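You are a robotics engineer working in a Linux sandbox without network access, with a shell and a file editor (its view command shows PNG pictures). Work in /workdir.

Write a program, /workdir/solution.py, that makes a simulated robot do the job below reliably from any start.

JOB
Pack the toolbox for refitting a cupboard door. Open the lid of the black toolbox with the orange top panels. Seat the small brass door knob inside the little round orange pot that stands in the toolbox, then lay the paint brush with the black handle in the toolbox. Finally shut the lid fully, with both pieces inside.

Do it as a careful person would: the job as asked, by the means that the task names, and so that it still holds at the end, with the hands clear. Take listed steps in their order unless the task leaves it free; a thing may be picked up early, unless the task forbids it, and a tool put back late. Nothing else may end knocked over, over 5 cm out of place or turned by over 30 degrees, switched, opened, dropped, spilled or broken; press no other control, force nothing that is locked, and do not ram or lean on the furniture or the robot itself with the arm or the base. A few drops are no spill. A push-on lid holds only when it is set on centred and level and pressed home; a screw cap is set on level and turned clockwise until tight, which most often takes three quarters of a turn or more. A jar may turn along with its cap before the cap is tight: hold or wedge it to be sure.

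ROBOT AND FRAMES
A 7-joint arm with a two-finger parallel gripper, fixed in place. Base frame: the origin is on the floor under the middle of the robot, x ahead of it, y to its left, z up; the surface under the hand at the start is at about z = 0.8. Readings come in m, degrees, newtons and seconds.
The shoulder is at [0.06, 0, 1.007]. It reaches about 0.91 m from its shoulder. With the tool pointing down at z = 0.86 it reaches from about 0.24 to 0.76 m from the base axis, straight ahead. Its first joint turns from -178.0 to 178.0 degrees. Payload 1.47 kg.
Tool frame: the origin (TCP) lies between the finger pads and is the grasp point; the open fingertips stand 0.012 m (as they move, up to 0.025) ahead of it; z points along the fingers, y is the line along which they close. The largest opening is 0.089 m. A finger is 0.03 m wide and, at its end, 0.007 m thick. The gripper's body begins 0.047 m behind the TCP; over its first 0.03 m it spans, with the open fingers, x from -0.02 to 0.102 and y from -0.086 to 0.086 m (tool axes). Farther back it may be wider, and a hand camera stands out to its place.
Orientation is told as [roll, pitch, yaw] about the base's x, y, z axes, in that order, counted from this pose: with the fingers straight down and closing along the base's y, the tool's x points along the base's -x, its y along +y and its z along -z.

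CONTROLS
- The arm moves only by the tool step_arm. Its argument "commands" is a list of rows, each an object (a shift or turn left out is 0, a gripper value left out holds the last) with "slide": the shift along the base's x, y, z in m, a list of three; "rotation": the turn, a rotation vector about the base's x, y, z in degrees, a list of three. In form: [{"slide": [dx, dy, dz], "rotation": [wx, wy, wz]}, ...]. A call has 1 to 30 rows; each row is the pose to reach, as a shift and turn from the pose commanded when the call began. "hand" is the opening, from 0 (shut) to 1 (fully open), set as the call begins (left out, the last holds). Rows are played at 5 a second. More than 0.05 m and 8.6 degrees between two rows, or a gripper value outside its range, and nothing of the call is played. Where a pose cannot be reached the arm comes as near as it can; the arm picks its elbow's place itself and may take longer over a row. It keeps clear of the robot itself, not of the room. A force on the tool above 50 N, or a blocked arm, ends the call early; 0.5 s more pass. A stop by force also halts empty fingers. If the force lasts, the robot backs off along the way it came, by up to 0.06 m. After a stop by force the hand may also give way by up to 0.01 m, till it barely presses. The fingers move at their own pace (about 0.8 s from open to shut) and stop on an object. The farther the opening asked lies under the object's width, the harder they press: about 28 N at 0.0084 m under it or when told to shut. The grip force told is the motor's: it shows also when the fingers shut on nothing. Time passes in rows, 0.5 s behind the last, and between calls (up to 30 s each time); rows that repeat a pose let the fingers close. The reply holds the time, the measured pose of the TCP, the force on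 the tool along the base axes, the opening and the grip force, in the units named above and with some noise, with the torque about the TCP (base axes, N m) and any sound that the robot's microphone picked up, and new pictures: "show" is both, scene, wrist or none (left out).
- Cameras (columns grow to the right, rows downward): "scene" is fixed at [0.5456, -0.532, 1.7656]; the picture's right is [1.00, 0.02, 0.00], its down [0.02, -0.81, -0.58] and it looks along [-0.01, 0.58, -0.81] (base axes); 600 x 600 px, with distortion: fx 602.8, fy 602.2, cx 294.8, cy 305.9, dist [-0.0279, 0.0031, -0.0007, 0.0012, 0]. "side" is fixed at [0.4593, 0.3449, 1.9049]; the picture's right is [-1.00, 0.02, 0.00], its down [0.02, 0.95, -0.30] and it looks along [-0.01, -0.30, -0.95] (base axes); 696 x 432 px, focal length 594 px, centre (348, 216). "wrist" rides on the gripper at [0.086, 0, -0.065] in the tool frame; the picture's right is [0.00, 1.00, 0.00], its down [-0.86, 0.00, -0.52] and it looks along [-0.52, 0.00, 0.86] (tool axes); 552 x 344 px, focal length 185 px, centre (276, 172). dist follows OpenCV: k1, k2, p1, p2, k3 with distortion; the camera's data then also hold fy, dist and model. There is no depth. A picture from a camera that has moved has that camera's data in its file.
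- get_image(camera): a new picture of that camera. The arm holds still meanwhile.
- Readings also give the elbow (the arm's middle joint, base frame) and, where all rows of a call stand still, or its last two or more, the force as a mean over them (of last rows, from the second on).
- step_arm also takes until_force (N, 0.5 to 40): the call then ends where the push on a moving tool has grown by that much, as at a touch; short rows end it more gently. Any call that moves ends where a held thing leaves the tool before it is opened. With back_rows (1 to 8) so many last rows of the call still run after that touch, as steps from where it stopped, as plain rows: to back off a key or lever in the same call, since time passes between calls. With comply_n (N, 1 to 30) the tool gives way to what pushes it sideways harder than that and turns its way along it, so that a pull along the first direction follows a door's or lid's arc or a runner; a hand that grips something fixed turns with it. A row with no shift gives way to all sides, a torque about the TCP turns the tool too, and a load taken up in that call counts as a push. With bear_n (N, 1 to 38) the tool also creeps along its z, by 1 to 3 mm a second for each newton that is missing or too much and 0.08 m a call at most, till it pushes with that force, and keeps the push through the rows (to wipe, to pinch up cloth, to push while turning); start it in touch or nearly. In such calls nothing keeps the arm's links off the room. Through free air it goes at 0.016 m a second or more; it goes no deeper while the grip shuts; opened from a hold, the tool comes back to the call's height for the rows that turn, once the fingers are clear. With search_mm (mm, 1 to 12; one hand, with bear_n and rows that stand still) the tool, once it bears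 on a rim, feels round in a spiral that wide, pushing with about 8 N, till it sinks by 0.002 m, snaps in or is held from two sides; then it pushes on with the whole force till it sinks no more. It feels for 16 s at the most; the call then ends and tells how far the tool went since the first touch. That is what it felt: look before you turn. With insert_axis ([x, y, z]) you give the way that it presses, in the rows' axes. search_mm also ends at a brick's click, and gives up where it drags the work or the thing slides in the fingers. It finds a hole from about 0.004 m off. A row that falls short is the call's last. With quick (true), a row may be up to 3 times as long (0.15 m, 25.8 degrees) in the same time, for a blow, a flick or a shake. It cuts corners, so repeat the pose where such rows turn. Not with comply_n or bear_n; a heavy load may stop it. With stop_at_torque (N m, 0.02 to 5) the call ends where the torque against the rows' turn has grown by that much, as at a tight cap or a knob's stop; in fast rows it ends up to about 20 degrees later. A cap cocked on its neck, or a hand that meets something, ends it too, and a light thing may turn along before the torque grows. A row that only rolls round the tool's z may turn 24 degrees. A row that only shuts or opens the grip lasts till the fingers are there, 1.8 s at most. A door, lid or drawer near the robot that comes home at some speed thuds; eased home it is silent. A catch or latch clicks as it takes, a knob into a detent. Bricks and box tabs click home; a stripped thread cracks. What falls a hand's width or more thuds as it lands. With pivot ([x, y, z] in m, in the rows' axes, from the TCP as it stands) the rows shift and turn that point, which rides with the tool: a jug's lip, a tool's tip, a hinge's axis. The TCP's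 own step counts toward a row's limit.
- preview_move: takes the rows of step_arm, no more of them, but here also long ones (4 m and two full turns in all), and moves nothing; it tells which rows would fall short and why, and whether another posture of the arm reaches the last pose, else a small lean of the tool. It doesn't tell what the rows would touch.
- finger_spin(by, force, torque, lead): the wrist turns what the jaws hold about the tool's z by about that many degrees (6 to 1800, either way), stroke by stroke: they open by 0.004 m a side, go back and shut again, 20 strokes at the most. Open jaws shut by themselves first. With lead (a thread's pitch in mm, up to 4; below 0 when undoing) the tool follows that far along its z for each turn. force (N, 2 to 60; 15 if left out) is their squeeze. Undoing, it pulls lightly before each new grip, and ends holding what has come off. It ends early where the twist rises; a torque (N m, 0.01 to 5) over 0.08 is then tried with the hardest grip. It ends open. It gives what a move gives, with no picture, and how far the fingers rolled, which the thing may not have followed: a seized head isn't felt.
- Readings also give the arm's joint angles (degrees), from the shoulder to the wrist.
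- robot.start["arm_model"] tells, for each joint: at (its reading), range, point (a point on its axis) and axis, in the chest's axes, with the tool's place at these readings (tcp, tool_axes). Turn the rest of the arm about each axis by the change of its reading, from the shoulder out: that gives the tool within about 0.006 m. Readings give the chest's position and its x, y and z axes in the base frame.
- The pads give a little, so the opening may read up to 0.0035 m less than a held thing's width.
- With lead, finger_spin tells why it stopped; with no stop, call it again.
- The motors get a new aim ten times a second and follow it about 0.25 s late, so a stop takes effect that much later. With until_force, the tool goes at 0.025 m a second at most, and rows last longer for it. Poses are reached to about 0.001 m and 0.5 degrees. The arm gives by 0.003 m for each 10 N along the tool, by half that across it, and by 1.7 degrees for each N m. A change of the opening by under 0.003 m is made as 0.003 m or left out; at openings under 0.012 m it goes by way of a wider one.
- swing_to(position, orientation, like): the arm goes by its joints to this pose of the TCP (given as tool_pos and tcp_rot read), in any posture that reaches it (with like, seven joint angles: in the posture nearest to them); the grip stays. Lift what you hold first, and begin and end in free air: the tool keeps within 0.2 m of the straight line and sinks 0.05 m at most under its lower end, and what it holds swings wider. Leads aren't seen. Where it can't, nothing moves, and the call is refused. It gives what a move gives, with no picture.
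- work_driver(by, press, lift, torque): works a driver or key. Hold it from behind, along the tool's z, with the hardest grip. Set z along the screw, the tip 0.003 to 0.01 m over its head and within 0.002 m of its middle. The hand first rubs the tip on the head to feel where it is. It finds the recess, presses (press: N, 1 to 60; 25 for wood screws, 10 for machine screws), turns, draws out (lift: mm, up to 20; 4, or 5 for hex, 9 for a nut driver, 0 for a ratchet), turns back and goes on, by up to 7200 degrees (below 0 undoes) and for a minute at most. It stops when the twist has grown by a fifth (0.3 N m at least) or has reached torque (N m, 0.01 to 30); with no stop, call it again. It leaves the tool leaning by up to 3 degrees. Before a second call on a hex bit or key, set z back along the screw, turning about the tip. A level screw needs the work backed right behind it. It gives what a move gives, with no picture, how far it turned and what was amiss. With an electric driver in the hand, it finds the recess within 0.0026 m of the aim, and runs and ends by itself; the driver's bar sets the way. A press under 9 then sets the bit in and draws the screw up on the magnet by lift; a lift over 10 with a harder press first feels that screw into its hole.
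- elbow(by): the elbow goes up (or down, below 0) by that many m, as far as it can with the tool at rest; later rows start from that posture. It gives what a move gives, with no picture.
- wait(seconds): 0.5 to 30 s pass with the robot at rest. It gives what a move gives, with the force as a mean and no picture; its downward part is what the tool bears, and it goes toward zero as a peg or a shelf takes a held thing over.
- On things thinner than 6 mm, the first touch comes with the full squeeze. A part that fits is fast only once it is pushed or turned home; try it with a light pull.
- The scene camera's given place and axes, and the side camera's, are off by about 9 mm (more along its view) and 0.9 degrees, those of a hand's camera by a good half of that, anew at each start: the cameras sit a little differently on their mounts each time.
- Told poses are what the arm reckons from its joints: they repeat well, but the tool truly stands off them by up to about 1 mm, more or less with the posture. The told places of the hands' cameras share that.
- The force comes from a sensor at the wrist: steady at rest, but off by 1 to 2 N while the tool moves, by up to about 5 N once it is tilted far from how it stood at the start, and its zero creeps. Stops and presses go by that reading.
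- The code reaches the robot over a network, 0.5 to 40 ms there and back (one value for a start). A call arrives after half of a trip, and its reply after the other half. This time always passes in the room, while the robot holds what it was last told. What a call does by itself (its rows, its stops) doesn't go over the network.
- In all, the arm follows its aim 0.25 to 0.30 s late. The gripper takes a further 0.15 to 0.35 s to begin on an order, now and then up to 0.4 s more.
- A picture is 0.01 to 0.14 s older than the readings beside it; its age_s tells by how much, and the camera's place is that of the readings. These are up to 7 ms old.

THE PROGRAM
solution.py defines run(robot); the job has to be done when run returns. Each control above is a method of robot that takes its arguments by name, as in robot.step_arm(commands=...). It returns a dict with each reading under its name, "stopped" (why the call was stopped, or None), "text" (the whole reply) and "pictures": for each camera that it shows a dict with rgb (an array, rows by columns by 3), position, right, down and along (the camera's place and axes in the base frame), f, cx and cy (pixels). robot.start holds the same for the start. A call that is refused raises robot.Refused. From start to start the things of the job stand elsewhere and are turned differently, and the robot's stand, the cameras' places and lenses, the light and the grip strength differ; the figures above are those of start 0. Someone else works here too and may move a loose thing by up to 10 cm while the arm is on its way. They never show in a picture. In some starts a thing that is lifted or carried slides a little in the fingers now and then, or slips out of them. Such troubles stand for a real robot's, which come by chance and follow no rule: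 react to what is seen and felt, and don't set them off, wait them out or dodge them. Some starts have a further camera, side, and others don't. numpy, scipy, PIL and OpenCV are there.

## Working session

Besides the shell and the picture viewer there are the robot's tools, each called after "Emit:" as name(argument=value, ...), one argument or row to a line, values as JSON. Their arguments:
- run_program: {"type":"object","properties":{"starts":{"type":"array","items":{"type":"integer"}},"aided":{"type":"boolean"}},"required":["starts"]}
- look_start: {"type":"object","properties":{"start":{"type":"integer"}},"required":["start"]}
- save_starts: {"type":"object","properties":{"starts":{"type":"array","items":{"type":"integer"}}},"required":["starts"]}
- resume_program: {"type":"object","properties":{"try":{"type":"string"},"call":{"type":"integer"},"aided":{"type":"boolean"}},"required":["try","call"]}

Start 0 reads:
t: 0.0
tool_pos: [0.306, -0.095, 1.2687]
tcp_rot: [0.0, 0.0, 0.0]
wrist_force: [0.0, 0.0, 0.0]
ft_torque: [0.0, 0.0, 0.0]
width: 0.0888
grasp_force: 0.1
joint angles: [-93.1, -38.6, 31.3, 87.8, 23.0, 124.3, 125.7]
elbow: [0.095, 0.1459, 1.2644]
chest position: [-0.0, 0.0001, 1.0069]
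chest axes: [[1.0, 0.0, 0.0], [0.0, 1.0, 0.0], [0.0, 0.0, 1.0]]
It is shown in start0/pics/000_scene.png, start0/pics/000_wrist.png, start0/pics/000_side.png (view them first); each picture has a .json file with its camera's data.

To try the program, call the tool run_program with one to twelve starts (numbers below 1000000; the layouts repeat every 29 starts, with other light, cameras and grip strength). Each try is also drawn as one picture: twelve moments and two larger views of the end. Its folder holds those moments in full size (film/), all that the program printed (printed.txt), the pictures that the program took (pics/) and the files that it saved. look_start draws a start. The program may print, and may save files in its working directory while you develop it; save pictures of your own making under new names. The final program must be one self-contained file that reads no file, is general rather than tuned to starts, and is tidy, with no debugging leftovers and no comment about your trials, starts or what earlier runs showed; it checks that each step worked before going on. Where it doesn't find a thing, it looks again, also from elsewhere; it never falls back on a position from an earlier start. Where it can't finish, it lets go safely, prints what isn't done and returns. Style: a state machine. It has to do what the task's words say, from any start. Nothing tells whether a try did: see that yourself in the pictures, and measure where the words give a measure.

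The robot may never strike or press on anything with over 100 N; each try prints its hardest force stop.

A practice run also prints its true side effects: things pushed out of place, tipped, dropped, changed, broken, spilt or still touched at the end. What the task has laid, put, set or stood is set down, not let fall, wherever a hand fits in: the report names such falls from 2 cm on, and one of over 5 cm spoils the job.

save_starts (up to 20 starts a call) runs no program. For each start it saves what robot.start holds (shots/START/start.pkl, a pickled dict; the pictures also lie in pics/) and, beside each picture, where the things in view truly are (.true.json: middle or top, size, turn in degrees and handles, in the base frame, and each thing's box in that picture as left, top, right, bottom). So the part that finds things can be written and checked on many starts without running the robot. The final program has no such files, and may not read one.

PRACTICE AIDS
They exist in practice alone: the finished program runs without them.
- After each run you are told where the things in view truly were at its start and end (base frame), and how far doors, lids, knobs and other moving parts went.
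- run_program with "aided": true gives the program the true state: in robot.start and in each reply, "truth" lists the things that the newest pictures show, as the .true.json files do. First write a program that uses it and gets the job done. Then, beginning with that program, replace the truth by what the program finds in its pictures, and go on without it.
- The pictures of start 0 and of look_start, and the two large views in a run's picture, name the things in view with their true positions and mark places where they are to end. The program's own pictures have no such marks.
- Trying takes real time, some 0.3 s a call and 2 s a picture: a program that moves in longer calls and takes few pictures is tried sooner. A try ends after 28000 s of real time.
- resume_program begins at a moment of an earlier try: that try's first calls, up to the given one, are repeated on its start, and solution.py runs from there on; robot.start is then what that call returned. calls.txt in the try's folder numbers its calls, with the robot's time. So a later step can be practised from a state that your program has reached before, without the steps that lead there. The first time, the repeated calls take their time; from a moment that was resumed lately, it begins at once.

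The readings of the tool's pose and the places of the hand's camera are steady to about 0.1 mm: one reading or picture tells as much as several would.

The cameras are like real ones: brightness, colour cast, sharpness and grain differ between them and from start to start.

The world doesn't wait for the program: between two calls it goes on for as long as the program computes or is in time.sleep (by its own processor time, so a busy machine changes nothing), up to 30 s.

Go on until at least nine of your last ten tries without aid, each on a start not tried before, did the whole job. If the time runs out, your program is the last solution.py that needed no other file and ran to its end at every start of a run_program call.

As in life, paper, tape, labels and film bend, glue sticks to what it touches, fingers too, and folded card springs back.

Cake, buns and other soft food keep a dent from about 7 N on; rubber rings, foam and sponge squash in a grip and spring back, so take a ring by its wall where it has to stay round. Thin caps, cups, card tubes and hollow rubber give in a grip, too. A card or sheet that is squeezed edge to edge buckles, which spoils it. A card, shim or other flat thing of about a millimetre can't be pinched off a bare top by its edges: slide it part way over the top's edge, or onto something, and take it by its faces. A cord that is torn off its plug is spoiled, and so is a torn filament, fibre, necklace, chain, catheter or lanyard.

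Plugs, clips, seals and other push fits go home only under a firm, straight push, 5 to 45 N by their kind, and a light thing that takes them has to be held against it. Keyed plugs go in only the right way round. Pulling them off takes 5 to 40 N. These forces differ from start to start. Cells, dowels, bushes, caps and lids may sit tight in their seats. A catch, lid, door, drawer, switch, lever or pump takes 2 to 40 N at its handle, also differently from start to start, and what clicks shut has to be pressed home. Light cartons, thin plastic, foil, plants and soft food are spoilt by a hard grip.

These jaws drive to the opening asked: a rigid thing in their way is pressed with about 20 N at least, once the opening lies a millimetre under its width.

```bash
cd /workdir && ls -laR . | head -50 && cat start0/pics/*.json && nproc && free -g && python3 -c "import cv2, scipy, numpy; print(cv2.__version__, scipy.__version__, numpy.__version__)"; pip list 2>/dev/null
```

```text
.:
total 16
drwxr-xr-x  4 agent agent 4096 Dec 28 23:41 .
drwxr-xr-x 22 root  root  4096 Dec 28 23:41 ..
drwxr-xr-x  2 agent agent 4096 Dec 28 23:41 pics
drwxr-xr-x  3 agent agent 4096 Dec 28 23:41 start0

./pics:
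total 8
drwxr-xr-x 2 agent agent 4096 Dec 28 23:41 .
drwxr-xr-x 4 agent agent 4096 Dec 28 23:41 ..

./start0:
total 12
drwxr-xr-x 3 agent agent 4096 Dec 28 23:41 .
drwxr-xr-x 4 agent agent 4096 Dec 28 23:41 ..
drwxr-xr-x 2 agent agent 4096 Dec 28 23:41 pics

./start0/pics:
total 1072
drwxr-xr-x 2 agent agent   4096 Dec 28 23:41 .
drwxr-xr-x 3 agent agent   4096 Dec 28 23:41 ..
-rw-r--r-- 1 agent agent    276 Jan  1  1970 000_scene.json
-rw-r--r-- 1 agent agent 446072 Jan  1  1970 000_scene.png
-rw-r--r-- 1 agent agent    197 Jan  1  1970 000_side.json
-rw-r--r-- 1 agent agent 370276 Jan  1  1970 000_side.png
-rw-r--r-- 1 agent agent    195 Jan  1  1970 000_wrist.json
-rw-r--r-- 1 agent agent 257871 Jan  1  1970 000_wrist.png
{"position": [0.5456, -0.532, 1.7656], "right": [0.9998, 0.0194, 0.0], "down": [0.0158, -0.8143, -0.5802], "along": [-0.0113, 0.5801, -0.8145], "f": 602.8, "cx": 294.8, "cy": 305.9, "fy": 602.2, "dist": [-0.0279, 0.0031, -0.0007, 0.0012, 0], "model": "radial", "age_s": 0.107}{"position": [0.4593, 0.3449, 1.9049], "right": [-0.9998, 0.0182, 0.0], "down": [0.0174, 0.9548, -0.2967], "along": [-0.0054, -0.2966, -0.955], "f": 593.5, "cx": 348.0, "cy": 216.0, "age_s": 0.131}{"position": [0.22, -0.0956, 1.3339], "right": [-0.0002, 1.0, 0.0008], "down": [0.8564, -0.0002, 0.5164], "along": [0.5164, 0.0008, -0.8564], "f": 185.4, "cx": 276.0, "cy": 172.0, "age_s": 0.128}2
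               total        used        free      shared  buff/cache   available
Mem:               3           0           3           0           0           3
Swap:              0           0           0
4.12.0 1.16.1 2.3.5
```

View /workdir/start0/pics/000_scene.png

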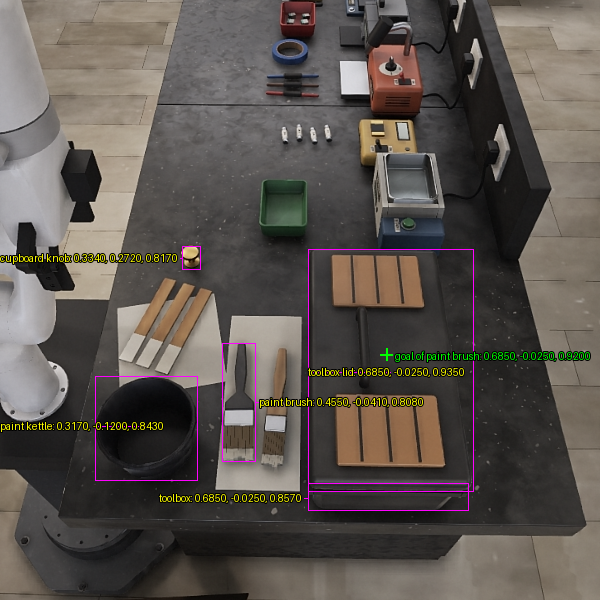

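View /workdir/start0/pics/000_wrist.png

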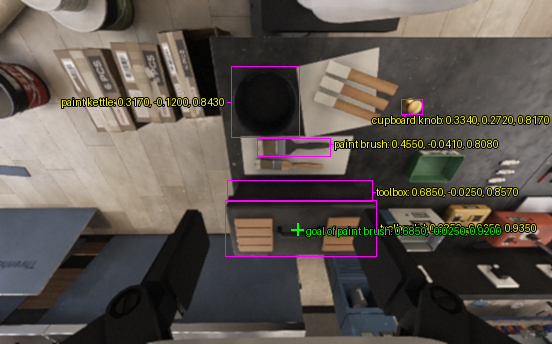

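View /workdir/start0/pics/000_side.png

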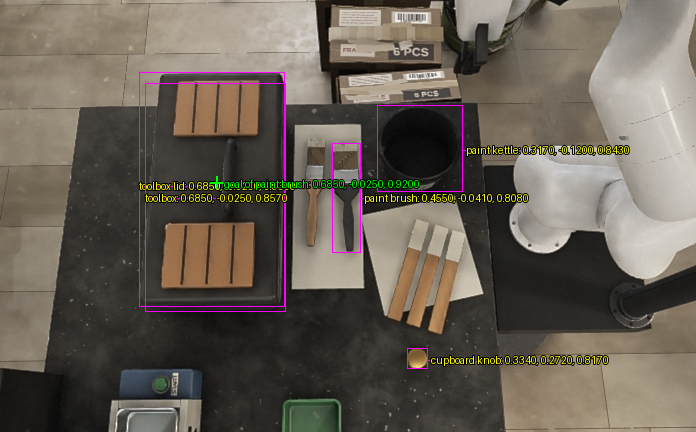

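Emit:
save_starts(
  starts=[0,1,2,3,4,5,6,7,8,9,10,11,12,13,14,15,16,17,18,19],
)

```text
shots/0: start.pkl, pics/000_scene.true.json, pics/000_wrist.true.json, pics/000_side.true.json
shots/1: start.pkl, pics/000_scene.true.json, pics/000_wrist.true.json, pics/000_side.true.json
shots/2: start.pkl, pics/000_scene.true.json, pics/000_wrist.true.json, pics/000_side.true.json
shots/3: start.pkl, pics/000_scene.true.json, pics/000_wrist.true.json, pics/000_side.true.json
shots/4: start.pkl, pics/000_scene.true.json, pics/000_wrist.true.json, pics/000_side.true.json
shots/5: start.pkl, pics/000_scene.true.json, pics/000_wrist.true.json, pics/000_side.true.json
shots/6: start.pkl, pics/000_scene.true.json, pics/000_wrist.true.json, pics/000_side.true.json
shots/7: start.pkl, pics/000_scene.true.json, pics/000_wrist.true.json, pics/000_side.true.json
shots/8: start.pkl, pics/000_scene.true.json, pics/000_wrist.true.json, pics/000_side.true.json
shots/9: start.pkl, pics/000_scene.true.json, pics/000_wrist.true.json, pics/000_side.true.json
shots/10: start.pkl, pics/000_scene.true.json, pics/000_wrist.true.json, pics/000_side.true.json
shots/11: start.pkl, pics/000_scene.true.json, pics/000_wrist.true.json, pics/000_side.true.json
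shots/12: start.pkl, pics/000_scene.true.json, pics/000_wrist.true.json, pics/000_side.true.json
shots/13: start.pkl, pics/000_scene.true.json, pics/000_wrist.true.json, pics/000_side.true.json
shots/14: start.pkl, pics/000_scene.true.json, pics/000_wrist.true.json, pics/000_side.true.json
shots/15: start.pkl, pics/000_scene.true.json, pics/000_wrist.true.json, pics/000_side.true.json
shots/16: start.pkl, pics/000_scene.true.json, pics/000_wrist.true.json, pics/000_side.true.json
shots/17: start.pkl, pics/000_scene.true.json, pics/000_wrist.true.json, pics/000_side.true.json
shots/18: start.pkl, pics/000_scene.true.json, pics/000_wrist.true.json, pics/000_side.true.json
shots/19: start.pkl, pics/000_scene.true.json, pics/000_wrist.true.json, pics/000_side.true.json
```

Emit:
save_starts(
  starts=[20,21,22,23,24,25,26,27,28,29,30,31,32,33,34,35,36,37,38,39],
)

```text
shots/20: start.pkl, pics/000_scene.true.json, pics/000_wrist.true.json, pics/000_side.true.json
shots/21: start.pkl, pics/000_scene.true.json, pics/000_wrist.true.json, pics/000_side.true.json
shots/22: start.pkl, pics/000_scene.true.json, pics/000_wrist.true.json, pics/000_side.true.json
shots/23: start.pkl, pics/000_scene.true.json, pics/000_wrist.true.json, pics/000_side.true.json
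shots/24: start.pkl, pics/000_scene.true.json, pics/000_wrist.true.json, pics/000_side.true.json
shots/25: start.pkl, pics/000_scene.true.json, pics/000_wrist.true.json, pics/000_side.true.json
shots/26: start.pkl, pics/000_scene.true.json, pics/000_wrist.true.json, pics/000_side.true.json
shots/27: start.pkl, pics/000_scene.true.json, pics/000_wrist.true.json, pics/000_side.true.json
shots/28: start.pkl, pics/000_scene.true.json, pics/000_wrist.true.json, pics/000_side.true.json
shots/29: start.pkl, pics/000_scene.true.json, pics/000_wrist.true.json, pics/000_side.true.json
shots/30: start.pkl, pics/000_scene.true.json, pics/000_wrist.true.json, pics/000_side.true.json
start 31: the simulator could not run this start; take another
shots/32: start.pkl, pics/000_scene.true.json, pics/000_wrist.true.json, pics/000_side.true.json
shots/33: start.pkl, pics/000_scene.true.json, pics/000_wrist.true.json, pics/000_side.true.json
shots/34: start.pkl, pics/000_scene.true.json, pics/000_wrist.true.json, pics/000_side.true.json
shots/35: start.pkl, pics/000_scene.true.json, pics/000_wrist.true.json, pics/000_side.true.json
shots/36: start.pkl, pics/000_scene.true.json, pics/000_wrist.true.json, pics/000_side.true.json
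shots/37: start.pkl, pics/000_scene.true.json, pics/000_wrist.true.json, pics/000_side.true.json
shots/38: start.pkl, pics/000_scene.true.json, pics/000_wrist.true.json, pics/000_side.true.json
shots/39: start.pkl, pics/000_scene.true.json, pics/000_wrist.true.json, pics/000_side.true.json
```

```bash
cd /workdir && ls -R shots/0 && cat shots/0/pics/000_scene.true.json && python3 -c "
import pickle
d=pickle.load(open('shots/0/start.pkl','rb'))
for k,v in d.items():
    if k=='pictures':
        for c,p in v.items():
            print(c,{a:(b if a!='rgb' else b.shape) for a,b in p.items()})
    else: print(k,repr(v))
"
```

```text
shots/0:
pics
start.pkl

shots/0/pics:
000_scene.json
000_scene.png
000_scene.true.json
000_side.json
000_side.png
000_side.true.json
000_wrist.json
000_wrist.png
000_wrist.true.json
{"time_s": 0.0, "things": [{"name": "toolbox lid", "centre": [0.685, -0.025, 0.935], "handles": [[0.655, -0.025, 0.978]], "moves": "turns", "axis": [0.0, 1.0, 0.0], "pivot": [0.799, -0.025, 0.917], "now": -0.0, "shut_open": [0.0, 105.0], "box": [308, 249, 473, 491]}, {"name": "cupboard knob", "centre": [0.334, 0.272, 0.817], "size": [0.032, 0.03, 0.035], "yaw": 109.0, "tilt": 0, "foot_top_z": [0.8, 0.835], "box": [182, 246, 200, 269]}, {"name": "paint brush", "centre": [0.455, -0.041, 0.808], "size": [0.222, 0.05, 0.016], "yaw": -88.0, "tilt": 0, "foot_top_z": [0.8, 0.816], "box": [222, 343, 255, 461]}, {"name": "toolbox", "centre": [0.685, -0.025, 0.857], "size": [0.426, 0.226, 0.115], "yaw": -90.0, "tilt": 0, "foot_top_z": [0.8, 0.915], "box": [308, 483, 468, 510]}, {"name": "paint kettle", "centre": [0.317, -0.12, 0.843], "size": [0.15, 0.146, 0.085], "yaw": 180.0, "tilt": 0, "foot_top_z": [0.8, 0.885], "box": [95, 376, 197, 480]}]}stopped None
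text 't: 0.0\ntool_pos: [0.306, -0.095, 1.2687]\ntcp_rot: [0.0, 0.0, 0.0]\nwrist_force: [0.0, 0.0, 0.0]\nft_torque: [0.0, 0.0, 0.0]\nwidth: 0.0888\ngrasp_force: 0.1\njoint angles: [-93.1, -38.6, 31.3, 87.8, 23.0, 124.3, 125.7]\nelbow: [0.095, 0.1459, 1.2644]\nchest position: [-0.0, 0.0001, 1.0069]\nchest axes: [[1.0, 0.0, 0.0], [0.0, 1.0, 0.0], [0.0, 0.0, 1.0]]'
t 0.0
tool_pos [0.306, -0.095, 1.2687]
tcp_rot [0.0, 0.0, 0.0]
wrist_force [0.0, 0.0, 0.0]
ft_torque [0.0, 0.0, 0.0]
width 0.0888
grasp_force 0.1
joint angles [-93.1, -38.6, 31.3, 87.8, 23.0, 124.3, 125.7]
elbow [0.095, 0.1459, 1.2644]
chest position [-0.0, 0.0001, 1.0069]
chest axes [[1.0, 0.0, 0.0], [0.0, 1.0, 0.0], [0.0, 0.0, 1.0]]
scene {'position': array([ 0.5456, -0.532 ,  1.7656]), 'right': array([0.9998, 0.0194, 0.    ]), 'down': array([ 0.0158, -0.8143, -0.5802]), 'along': array([-0.0113,  0.5801, -0.8145]), 'f': 602.8, 'cx': 294.8, 'cy': 305.9, 'fy': 602.2, 'dist': array([-0.0279,  0.0031, -0.0007,  0.0012,  0.    ]), 'model': 'radial', 'age_s': 0.107, 'rgb': (600, 600, 3)}
wrist {'position': array([ 0.22  , -0.0956,  1.3339]), 'right': array([-2.e-04,  1.e+00,  8.e-04]), 'down': array([ 8.564e-01, -2.000e-04,  5.164e-01]), 'along': array([ 5.164e-01,  8.000e-04, -8.564e-01]), 'f': 185.4, 'cx': 276.0, 'cy': 172.0, 'age_s': 0.128, 'rgb': (344, 552, 3)}
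side {'position': array([0.4593, 0.3449, 1.9049]), 'right': array([-0.9998,  0.0182,  0.    ]), 'down': array([ 0.0174,  0.9548, -0.2967]), 'along': array([-0.0054, -0.2966, -0.955 ]), 'f': 593.5, 'cx': 348.0, 'cy': 216.0, 'age_s': 0.131, 'rgb': (432, 696, 3)}
arm_model {'at': [-93.14, -38.56, 31.26, 87.77, 23.03, 124.31, 125.7], 'range': [[-175.0, 175.0], [-116.0, 118.0], [-175.0, 175.0], [-3.0, 181.0], [-175.0, 175.0], [-95.0, 178.0], [-175.0, 175.0]], 'point': [[0.06, 0.0, 0.0], [0.06, 0.0, 0.0], [0.07, 0.1824, 0.2291], [0.0953, 0.1458, 0.2571], [0.2617, -0.0337, 0.5088], [0.2617, -0.0337, 0.5088], [0.306, -0.0954, 0.4117]], 'axis': [[0.0, 0.0, 1.0], [0.9985, -0.0548, 0.0], [0.0341, 0.6224, 0.7819], [0.8758, 0.3583, -0.3234], [0.4824, -0.6712, 0.5629], [0.8121, 0.5836, -0.0001], [-0.0007, 0.0007, -1.0]], 'slides': [False, False, False, False, False, False, False], 'tcp': [0.3059, -0.0953, 0.2619], 'tool_axes': [[-1.0, 0.0, 0.0007], [0.0, 1.0, 0.0007], [-0.0007, 0.0007, -1.0]]}
```

```bash
cd /workdir && python3 -c "
import pickle, json, os, glob
for s in range(40):
    if not os.path.exists(f'shots/{s}/start.pkl'): continue
    d=pickle.load(open(f'shots/{s}/start.pkl','rb'))
    T={}
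    for f in glob.glob(f'shots/{s}/pics/*.true.json'):
        for t in json.load(open(f))['things']: T[t['name']]=t
    print(s, list(d['pictures'].keys()), d['tool_pos'], d['tcp_rot'], d['chest position'], d['pictures']['scene']['position'])
    for n in sorted(T):
        t=T[n]
        print('    ',n,t['centre'],t.get('size'),t.get('yaw'),t.get('handles'),t.get('pivot'),t.get('axis'),t.get('shut_open'),t.get('foot_top_z'))
" | head -130
```

```text
0 ['scene', 'wrist', 'side'] [0.306, -0.095, 1.2687] [0.0, 0.0, 0.0] [-0.0, 0.0001, 1.0069] [ 0.5456 -0.532   1.7656]
     cupboard knob [0.334, 0.272, 0.817] [0.032, 0.03, 0.035] 109.0 None None None None [0.8, 0.835]
     paint brush [0.455, -0.041, 0.808] [0.222, 0.05, 0.016] -88.0 None None None None [0.8, 0.816]
     paint kettle [0.317, -0.12, 0.843] [0.15, 0.146, 0.085] 180.0 None None None None [0.8, 0.885]
     toolbox [0.685, -0.025, 0.857] [0.426, 0.226, 0.115] -90.0 None None None None [0.8, 0.915]
     toolbox lid [0.685, -0.025, 0.935] None None [[0.655, -0.025, 0.978]] [0.799, -0.025, 0.917] [0.0, 1.0, 0.0] [0.0, 105.0] None
1 ['scene', 'wrist', 'side'] [0.3163, 0.0508, 1.2802] [0.0, 0.0, -0.1] [-0.0, 0.0002, 1.007] [ 0.9503 -0.5285  1.6363]
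     cupboard knob [0.373, 0.373, 0.817] [0.032, 0.03, 0.035] 18.0 None None None None [0.8, 0.835]
     paint brush [0.455, -0.041, 0.808] [0.222, 0.05, 0.016] -88.0 None None None None [0.8, 0.816]
     toolbox [0.798, -0.053, 0.857] [0.426, 0.226, 0.115] 90.0 None None None None [0.8, 0.915]
     toolbox lid [0.798, -0.053, 0.935] None None [[0.828, -0.053, 0.978]] [0.684, -0.053, 0.917] [0.0, -1.0, 0.0] [0.0, 105.0] None
2 ['scene', 'wrist', 'side'] [0.3905, -0.0892, 1.2329] [0.0, 0.0, 0.1] [-0.0001, -0.0002, 1.0069] [0.9398 0.4479 1.8007]
     cupboard knob [0.741, 0.47, 0.817] [0.032, 0.03, 0.035] -3.0 None None None None [0.8, 0.835]
     paint brush [0.459, 0.345, 0.808] [0.222, 0.05, 0.016] -178.0 None None None None [0.8, 0.816]
     toolbox [0.543, -0.104, 0.857] [0.426, 0.226, 0.115] -5.0 None None None None [0.8, 0.915]
     toolbox lid [0.543, -0.104, 0.935] None None [[0.541, -0.134, 0.978]] [0.553, 0.01, 0.917] [-1.0, 0.09, 0.0] [0.0, 105.0] None
3 ['scene', 'wrist', 'side'] [0.3187, 0.0305, 1.2969] [-0.1, 0.0, 0.0] [-0.0001, 0.0001, 1.0071] [1.7312 0.3462 1.8656]
     back box [0.58, -0.163, 0.828] [0.068, 0.063, 0.044] -80.0 None None None None [0.806, 0.85]
     cupboard knob [0.441, -0.715, 0.817] [0.032, 0.03, 0.035] 102.0 None None None None [0.8, 0.835]
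     paint brush [0.698, -0.427, 0.808] [0.222, 0.05, 0.016] 47.0 None None None None [0.8, 0.816]
     toolbox [0.456, -0.179, 0.857] [0.426, 0.226, 0.115] 10.0 None None None None [0.8, 0.915]
     toolbox lid [0.456, -0.179, 0.935] None None [[0.461, -0.208, 0.978]] [0.437, -0.066, 0.917] [-0.99, -0.17, 0.0] [0.0, 105.0] None
4 ['scene', 'wrist', 'side'] [0.3618, 0.1002, 1.2103] [0.0, 0.0, 0.0] [-0.0001, -0.0, 1.007] [1.3103 0.11   1.7331]
     cupboard knob [0.372, 0.298, 0.817] [0.032, 0.03, 0.035] -173.0 None None None None [0.8, 0.835]
     paint brush [0.455, -0.041, 0.808] [0.222, 0.05, 0.016] -88.0 None None None None [0.8, 0.816]
     paint kettle [0.317, -0.12, 0.843] [0.15, 0.146, 0.085] 180.0 None None None None [0.8, 0.885]
     paper sheet [0.315, 0.075, 0.8] None None None None None None None
     stirring stick [0.268, 0.129, 0.803] [0.2, 0.026, 0.005] -107.0 None None None None [0.8, 0.805]
     toolbox [0.823, -0.092, 0.857] [0.426, 0.226, 0.115] 164.0 None None None None [0.8, 0.915]
     toolbox lid [0.823, -0.092, 0.935] None None [[0.831, -0.064, 0.978]] [0.791, -0.202, 0.917] [0.96, -0.28, 0.0] [0.0, 105.0] None
5 ['scene', 'wrist', 'side'] [0.3831, 0.0849, 1.2198] [-0.1, -0.1, -0.2] [-0.0002, 0.0001, 1.007] [ 0.7004 -0.607   1.6051]
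     cupboard knob [0.281, 0.301, 0.817] [0.032, 0.03, 0.035] -49.0 None None None None [0.8, 0.835]
     paint brush [0.445, 0.041, 0.808] [0.222, 0.05, 0.016] 93.0 None None None None [0.8, 0.816]
     paint kettle [0.317, -0.12, 0.843] [0.15, 0.146, 0.085] 180.0 None None None None [0.8, 0.885]
     paper sheet [0.315, 0.075, 0.8] None None None None None None None
     paper strip [0.493, -0.03, 0.8] None None None None None None None
     stirring stick [0.268, 0.129, 0.803] [0.2, 0.026, 0.005] -107.0 None None None None [0.8, 0.805]
     toolbox [0.72, 0.047, 0.857] [0.426, 0.226, 0.115] 94.0 None None None None [0.8, 0.915]
     toolbox lid [0.72, 0.047, 0.935] None None [[0.75, 0.049, 0.978]] [0.606, 0.039, 0.917] [0.07, -1.0, 0.0] [0.0, 105.0] None
6 ['scene', 'wrist', 'side'] [0.0865, -0.3819, 1.2008] [0.0, 0.0, 0.0] [-0.0, -0.0, 1.007] [ 0.7141 -0.7878  1.7108]
     cupboard knob [0.799, -0.218, 0.817] [0.032, 0.03, 0.035] -53.0 None None None None [0.8, 0.835]
     paint brush [0.649, -0.085, 0.808] [0.222, 0.05, 0.016] -49.0 None None None None [0.8, 0.816]
     toolbox [0.357, -0.359, 0.857] [0.426, 0.226, 0.115] -64.0 None None None None [0.8, 0.915]
     toolbox lid [0.357, -0.359, 0.935] None None [[0.33, -0.372, 0.978]] [0.459, -0.308, 0.917] [-0.44, 0.9, 0.0] [0.0, 105.0] None
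7 ['scene', 'wrist', 'side'] [0.3187, 0.0328, 1.2112] [0.1, 0.0, 0.1] [-0.0001, -0.0, 1.0071] [ 0.6742 -1.6793  1.8598]
     back box [0.354, -0.446, 0.828] [0.068, 0.063, 0.044] 172.0 None None None None [0.806, 0.85]
     cupboard knob [0.814, -0.298, 0.817] [0.032, 0.03, 0.035] 127.0 None None None None [0.8, 0.835]
     paint brush [0.604, -0.045, 0.808] [0.222, 0.05, 0.016] 137.0 None None None None [0.8, 0.816]
     toolbox [0.377, -0.323, 0.857] [0.426, 0.226, 0.115] -98.0 None None None None [0.8, 0.915]
     toolbox lid [0.376, -0.323, 0.935] None None [[0.347, -0.319, 0.978]] [0.49, -0.34, 0.917] [0.15, 0.99, 0.0] [0.0, 105.0] None
8 ['scene', 'wrist', 'side'] [0.3202, -0.018, 1.2165] [0.1, 0.0, -0.1] [0.0001, 0.0001, 1.0071] [0.9387 0.1181 1.7905]
     cupboard knob [0.898, -0.183, 0.817] [0.032, 0.03, 0.035] -135.0 None None None None [0.8, 0.835]
     paint brush [0.606, -0.114, 0.808] [0.222, 0.05, 0.016] 132.0 None None None None [0.8, 0.816]
     toolbox [0.315, -0.351, 0.857] [0.426, 0.226, 0.115] -167.0 None None None None [0.8, 0.915]
     toolbox lid [0.315, -0.351, 0.935] None None [[0.308, -0.322, 0.978]] [0.34, -0.463, 0.917] [0.98, 0.22, 0.0] [0.0, 105.0] None
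9 ['scene', 'wrist', 'side'] [0.3177, 0.0395, 1.2803] [0.0, 0.0, 0.0] [-0.0002, -0.0001, 1.007] [1.1242 0.2639 1.8727]
     cupboard knob [0.298, 0.324, 0.817] [0.032, 0.03, 0.035] 88.0 None None None None [0.8, 0.835]
     paint brush [0.455, -0.041, 0.808] [0.222, 0.05, 0.016] -88.0 None None None None [0.8, 0.816]
     toolbox [0.821, -0.068, 0.857] [0.426, 0.226, 0.115] 40.0 None None None None [0.8, 0.915]
     toolbox lid [0.821, -0.069, 0.935] None None [[0.84, -0.091, 0.978]] [0.748, 0.02, 0.917] [-0.77, -0.64, 0.0] [0.0, 105.0] None
10 ['scene', 'wrist', 'side'] [0.32, -0.0205, 1.2838] [0.1, -0.1, 0.2] [0.0002, -0.0001, 1.0071] [0.0551 0.5248 1.7594]
     cupboard knob [0.863, -0.028, 0.817] [0.032, 0.03, 0.035] -139.0 None None None None [0.8, 0.835]
     paint brush [0.806, 0.308, 0.808] [0.222, 0.05, 0.016] 94.0 None None None None [0.8, 0.816]
     toolbox [0.43, 0.33, 0.857] [0.426, 0.226, 0.115] 78.0 None None None None [0.8, 0.915]
     toolbox lid [0.43, 0.33, 0.935] None None [[0.459, 0.324, 0.978]] [0.318, 0.353, 0.917] [-0.2, -0.98, 0.0] [0.0, 105.0] None
     ultrasonic bath plug [0.292, -0.12, 0.93] [0.036, 0.04, 0.043] 90.0 None None None None [0.91, 0.95]
     ultrasonic bath start button [0.48, 0.037, 0.881] None None [[0.48, 0.037, 0.886]] None [0.0, 0.0, -1.0] [0.0, 0.004] None
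11 ['scene', 'wrist', 'side'] [0.3141, 0.0623, 1.2906] [0.0, 0.0, 0.0] [-0.0003, -0.0001, 1.0069] [0.7381 0.6724 1.7843]
     cupboard knob [0.914, -0.182, 0.817] [0.032, 0.03, 0.035] -31.0 None None None None [0.8, 0.835]
     paint brush [0.804, 0.306, 0.808] [0.222, 0.05, 0.016] -89.0 None None None None [0.8, 0.816]
     toolbox [0.455, 0.173, 0.857] [0.426, 0.226, 0.115] 111.0 None None None None [0.8, 0.915]
     toolbox lid [0.455, 0.173, 0.935] None None [[0.483, 0.184, 0.978]] [0.349, 0.132, 0.917] [0.36, -0.93, 0.0] [0.0, 105.0] None
12 ['scene', 'wrist', 'side'] [0.3679, 0.2343, 1.2469] [0.0, -0.1, -0.2] [0.0, 0.0001, 1.0071] [ 0.9359 -0.3099  1.776 ]
     cupboard knob [0.404, 0.161, 0.817] [0.032, 0.03, 0.035] -138.0 None None None None [0.8, 0.835]
     paint brush [0.446, -0.179, 0.808] [0.222, 0.05, 0.016] -87.0 None None None None [0.8, 0.816]
     toolbox [0.731, -0.072, 0.857] [0.426, 0.226, 0.115] 100.0 None None None None [0.8, 0.915]
     toolbox lid [0.731, -0.072, 0.935] None None [[0.76, -0.067, 0.978]] [0.619, -0.093, 0.917] [0.18, -0.98, 0.0] [0.0, 105.0] None
13 ['scene', 'wrist', 'side'] [0.395, -0.1906, 1.2051] [0.0, 0.0, 0.0] [0.0, 0.0, 1.0072] [0.8717 0.2751 1.6986]
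     cupboard knob [0.838, -0.188, 0.817] [0.032, 0.03, 0.035] 172.0 None None None None [0.8, 0.835]
     paint brush [0.687, 0.033, 0.808] [0.222, 0.05, 0.016] -41.0 None None None None [0.8, 0.816]
     toolbox [0.456, -0.255, 0.857] [0.426, 0.226, 0.115] -68.0 None None None None [0.8, 0.915]
     toolbox lid [0.456, -0.256, 0.935] None None [[0.428, -0.267, 0.978]] [0.561, -0.212, 0.917] [-0.38, 0.92, 0.0] [0.0, 105.0] None
14 ['scene', 'wrist', 'side'] [0.3767, 0.0449, 1.2455] [-0.1, -0.1, 0.2] [-0.0001, -0.0, 1.0069] [1.1293 0.0602 1.7364]
     cupboard knob [0.62, -0.629, 0.817] [0.032, 0.03, 0.035] 161.0 None None None None [0.8, 0.835]
     paint brush [0.839, -0.286, 0.808] [0.222, 0.05, 0.016] 47.0 None None None None [0.8, 0.816]
     toolbox [0.6, -0.021, 0.857] [0.426, 0.226, 0.115] 4.0 None None None None [0.8, 0.915]
     toolbox lid [0.6, -0.021, 0.935] None None [[0.602, -0.051, 0.978]] [0.591, 0.093, 0.917] [-1.0, -0.08, 0.0] [0.0, 105.0] None
15 ['scene', 'wrist', 'side'] [0.3107, -0.0791, 1.2254] [0.0, 0.0, 0.0] [-0.0, 0.0, 1.0071] [-0.2064 -0.4854  1.617 ]
     cupboard knob [0.787, -0.238, 0.817] [0.032, 0.03, 0.035] -3.0 None None None None [0.8, 0.835]
     paint brush [0.569, -0.08, 0.808] [0.222, 0.05, 0.016] 137.0 None None None None [0.8, 0.816]
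     toolbox [0.364, -0.315, 0.857] [0.426, 0.226, 0.115] 162.0 None None None None [0.8, 0.915]
     toolbox lid [0.364, -0.314, 0.935] None None [[0.373, -0.286, 0.978]] [0.328, -0.423, 0.917] [0.95, -0.31, 0.0] [0.0, 105.0] None
16 ['scene', 'wrist', 'side'] [0.3288, -0.2129, 1.2594] [0.0, 0.0, 0.0] [-0.0001, -0.0001, 1.0069] [ 0.3449 -1.5777  2.1537]
     cupboard knob [0.887, -0.214, 0.817] [0.032, 0.03, 0.035] -166.0 None None None None [0.8, 0.835]
     paint brush [0.569, -0.08, 0.808] [0.222, 0.05, 0.016] 137.0 None None None None [0.8, 0.816]
     toolbox [0.323, -0.391, 0.857] [0.426, 0.226, 0.115] -86.0 None None None None [0.8, 0.915]
     toolbox lid [0.323, -0.391, 0.935] None None [[0.293, -0.393, 0.978]] [0.437, -0.382, 0.917] [-0.08, 1.0, 0.0] [0.0, 105.0] None
17 ['scene', 'wrist', 'side'] [0.2991, 0.1148, 1.274] [0.1, 0.0, 0.0] [-0.0, -0.0002, 1.0071] [ 0.4055 -0.4703  1.781 ]
     cupboard knob [0.814, 0.458, 0.817] [0.032, 0.03, 0.035] 165.0 None None None None [0.8, 0.835]
     paint brush [0.459, 0.345, 0.808] [0.222, 0.05, 0.016] -178.0 None None None None [0.8, 0.816]
     toolbox [0.495, 0.003, 0.857] [0.426, 0.226, 0.115] -97.0 None None None None [0.8, 0.915]
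     toolbox lid [0.495, 0.003, 0.935] None None [[0.465, 0.007, 0.978]] [0.608, -0.011, 0.917] [0.12, 0.99, 0.0] [0.0, 105.0] None
18 ['scene', 'wrist', 'side'] [0.2358, 0.3128, 1.2449] [0.0, 0.0, 0.0] [0.0002, 0.0001, 1.0071] [ 0.5363 -0.9129  1.8711]
     cupboard knob [0.815, -0.212, 0.817] [0.032, 0.03, 0.035] -126.0 None None None None [0.8, 0.835]
     paint brush [0.795, 0.191, 0.808] [0.222, 0.05, 0.016] 92.0 None None None None [0.8, 0.816]
     toolbox [0.438, 0.185, 0.857] [0.426, 0.226, 0.115] 126.0 None None None None [0.8, 0.915]
     toolbox lid [0.438, 0.185, 0.935] None None [[0.462, 0.203, 0.978]] [0.346, 0.118, 0.917] [0.59, -0.81, 0.0] [0.0, 105.0] None
19 ['scene', 'wrist', 'side'] [0.242, 0.3076, 1.2803] [0.0, 0.0, 0.0] [-0.0001, -0.0001, 1.007] [0.6339 0.6436 1.811 ]
     cupboard knob [0.819, -0.157, 0.817] [0.032, 0.03, 0.035] -163.0 None None None None [0.8, 0.835]
     paint brush [0.799, 0.287, 0.808] [0.222, 0.05, 0.016] -85.0 None None None None [0.8, 0.816]
     toolbox [0.513, 0.119, 0.857] [0.426, 0.226, 0.115] 84.0 None None None None [0.8, 0.915]
     toolbox lid [0.513, 0.119, 0.935] None None [[0.543, 0.116, 0.978]] [0.4, 0.131, 0.917] [-0.11, -0.99, 0.0] [0.0, 105.0] None
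20 ['scene', 'wrist', 'side'] [0.2898, -0.251, 1.2308] [0.0, 0.0, 0.0] [-0.0, -0.0, 1.0072] [ 0.5895 -1.0522  2.042 ]
     cupboard knob [0.894, -0.178, 0.817] [0.032, 0.03, 0.035] -130.0 None None None None [0.8, 0.835]
     paint brush [0.569, -0.08, 0.808] [0.222, 0.05, 0.016] 137.0 None None None None [0.8, 0.816]
     toolbox [0.32, -0.356, 0.857] [0.426, 0.226, 0.115] 119.0 None None None None [0.8, 0.915]
     toolbox lid [0.321, -0.356, 0.935] None None [[0.347, -0.341, 0.978]] [0.22, -0.41, 0.917] [0.48, -0.88, 0.0] [0.0, 105.0] None
21 ['scene', 'wrist', 'side'] [0.3201, 0.0167, 1.2668] [0.0, 0.0, 0.0] [0.0002, -0.0002, 1.007] [1.0026 0.5338 1.6658]
     cupboard knob [0.269, 0.261, 0.817] [0.032, 0.03, 0.035] -33.0 None None None None [0.8, 0.835]
     paint brush [0.446, 0.044, 0.808] [0.222, 0.05, 0.016] 96.0 None None None None [0.8, 0.816]
     toolbox [0.754, -0.003, 0.857] [0.426, 0.226, 0.115] -103.0 None None None None [0.8, 0.915]
     toolbox lid [0.754, -0.003, 0.935] None None [[0.725, 0.003, 0.978]] [0.865, -0.028, 0.917] [0.22, 0.98, 0.0] [0.0, 105.0] None
22 ['scene', 'wrist', 'side'] [0.2895, -0.2638, 1.2561] [0.0, 0.0, 0.0] [-0.0002, 0.0001, 1.0068] [ 1.4372 -0.113   1.9548]
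     cupboard knob [0.944, -0.12, 0.817] [0.032, 0.03, 0.035] -64.0 None None None None [0.8, 0.835]
     paint brush [0.604, -0.045, 0.808] [0.222, 0.05, 0.016] 137.0 None None None None [0.8, 0.816]
     toolbox [0.334, -0.264, 0.857] [0.426, 0.226, 0.115] 176.0 None None None None [0.8, 0.915]
     toolbox lid [0.334, -0.263, 0.935] None None [[0.336, -0.234, 0.978]] [0.327, -0.378, 0.917] [1.0, -0.06, 0.0] [0.0, 105.0] None
23 ['scene', 'wrist', 'side'] [0.2482, 0.3031, 1.2481] [0.0, 0.0, 0.0] [-0.0, 0.0, 1.007] [0.7961 0.618  1.7511]
     cupboard knob [0.84, -0.208, 0.817] [0.032, 0.03, 0.035] 32.0 None None None None [0.8, 0.835]
     paint brush [0.795, 0.191, 0.808] [0.222, 0.05, 0.016] 92.0 None None None None [0.8, 0.816]Exception ignored on flushing sys.stdout:
BrokenPipeError: [Errno 32] Broken pipe
```

```bash
cd /workdir && mkdir -p my && python3 -c "
import pickle, cv2, numpy as np
for k,rg in enumerate([range(0,12),range(12,24),range(24,30)]):
    ims=[]
    for s in rg:
        d=pickle.load(open(f'shots/{s}/start.pkl','rb'))
        im=cv2.resize(d['pictures']['scene']['rgb'],(450,450),interpolation=cv2.INTER_AREA).copy()
        cv2.putText(im,str(s),(5,25),0,0.8,(255,255,0),2)
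        ims.append(im)
    while len(ims)%4: ims.append(np.zeros_like(ims[0]))
    M=np.vstack([np.hstack(ims[i:i+4]) for i in range(0,len(ims),4)])
    cv2.imwrite(f'my/m{k}.png',M[...,::-1])
"
```

```text
(no output)
```

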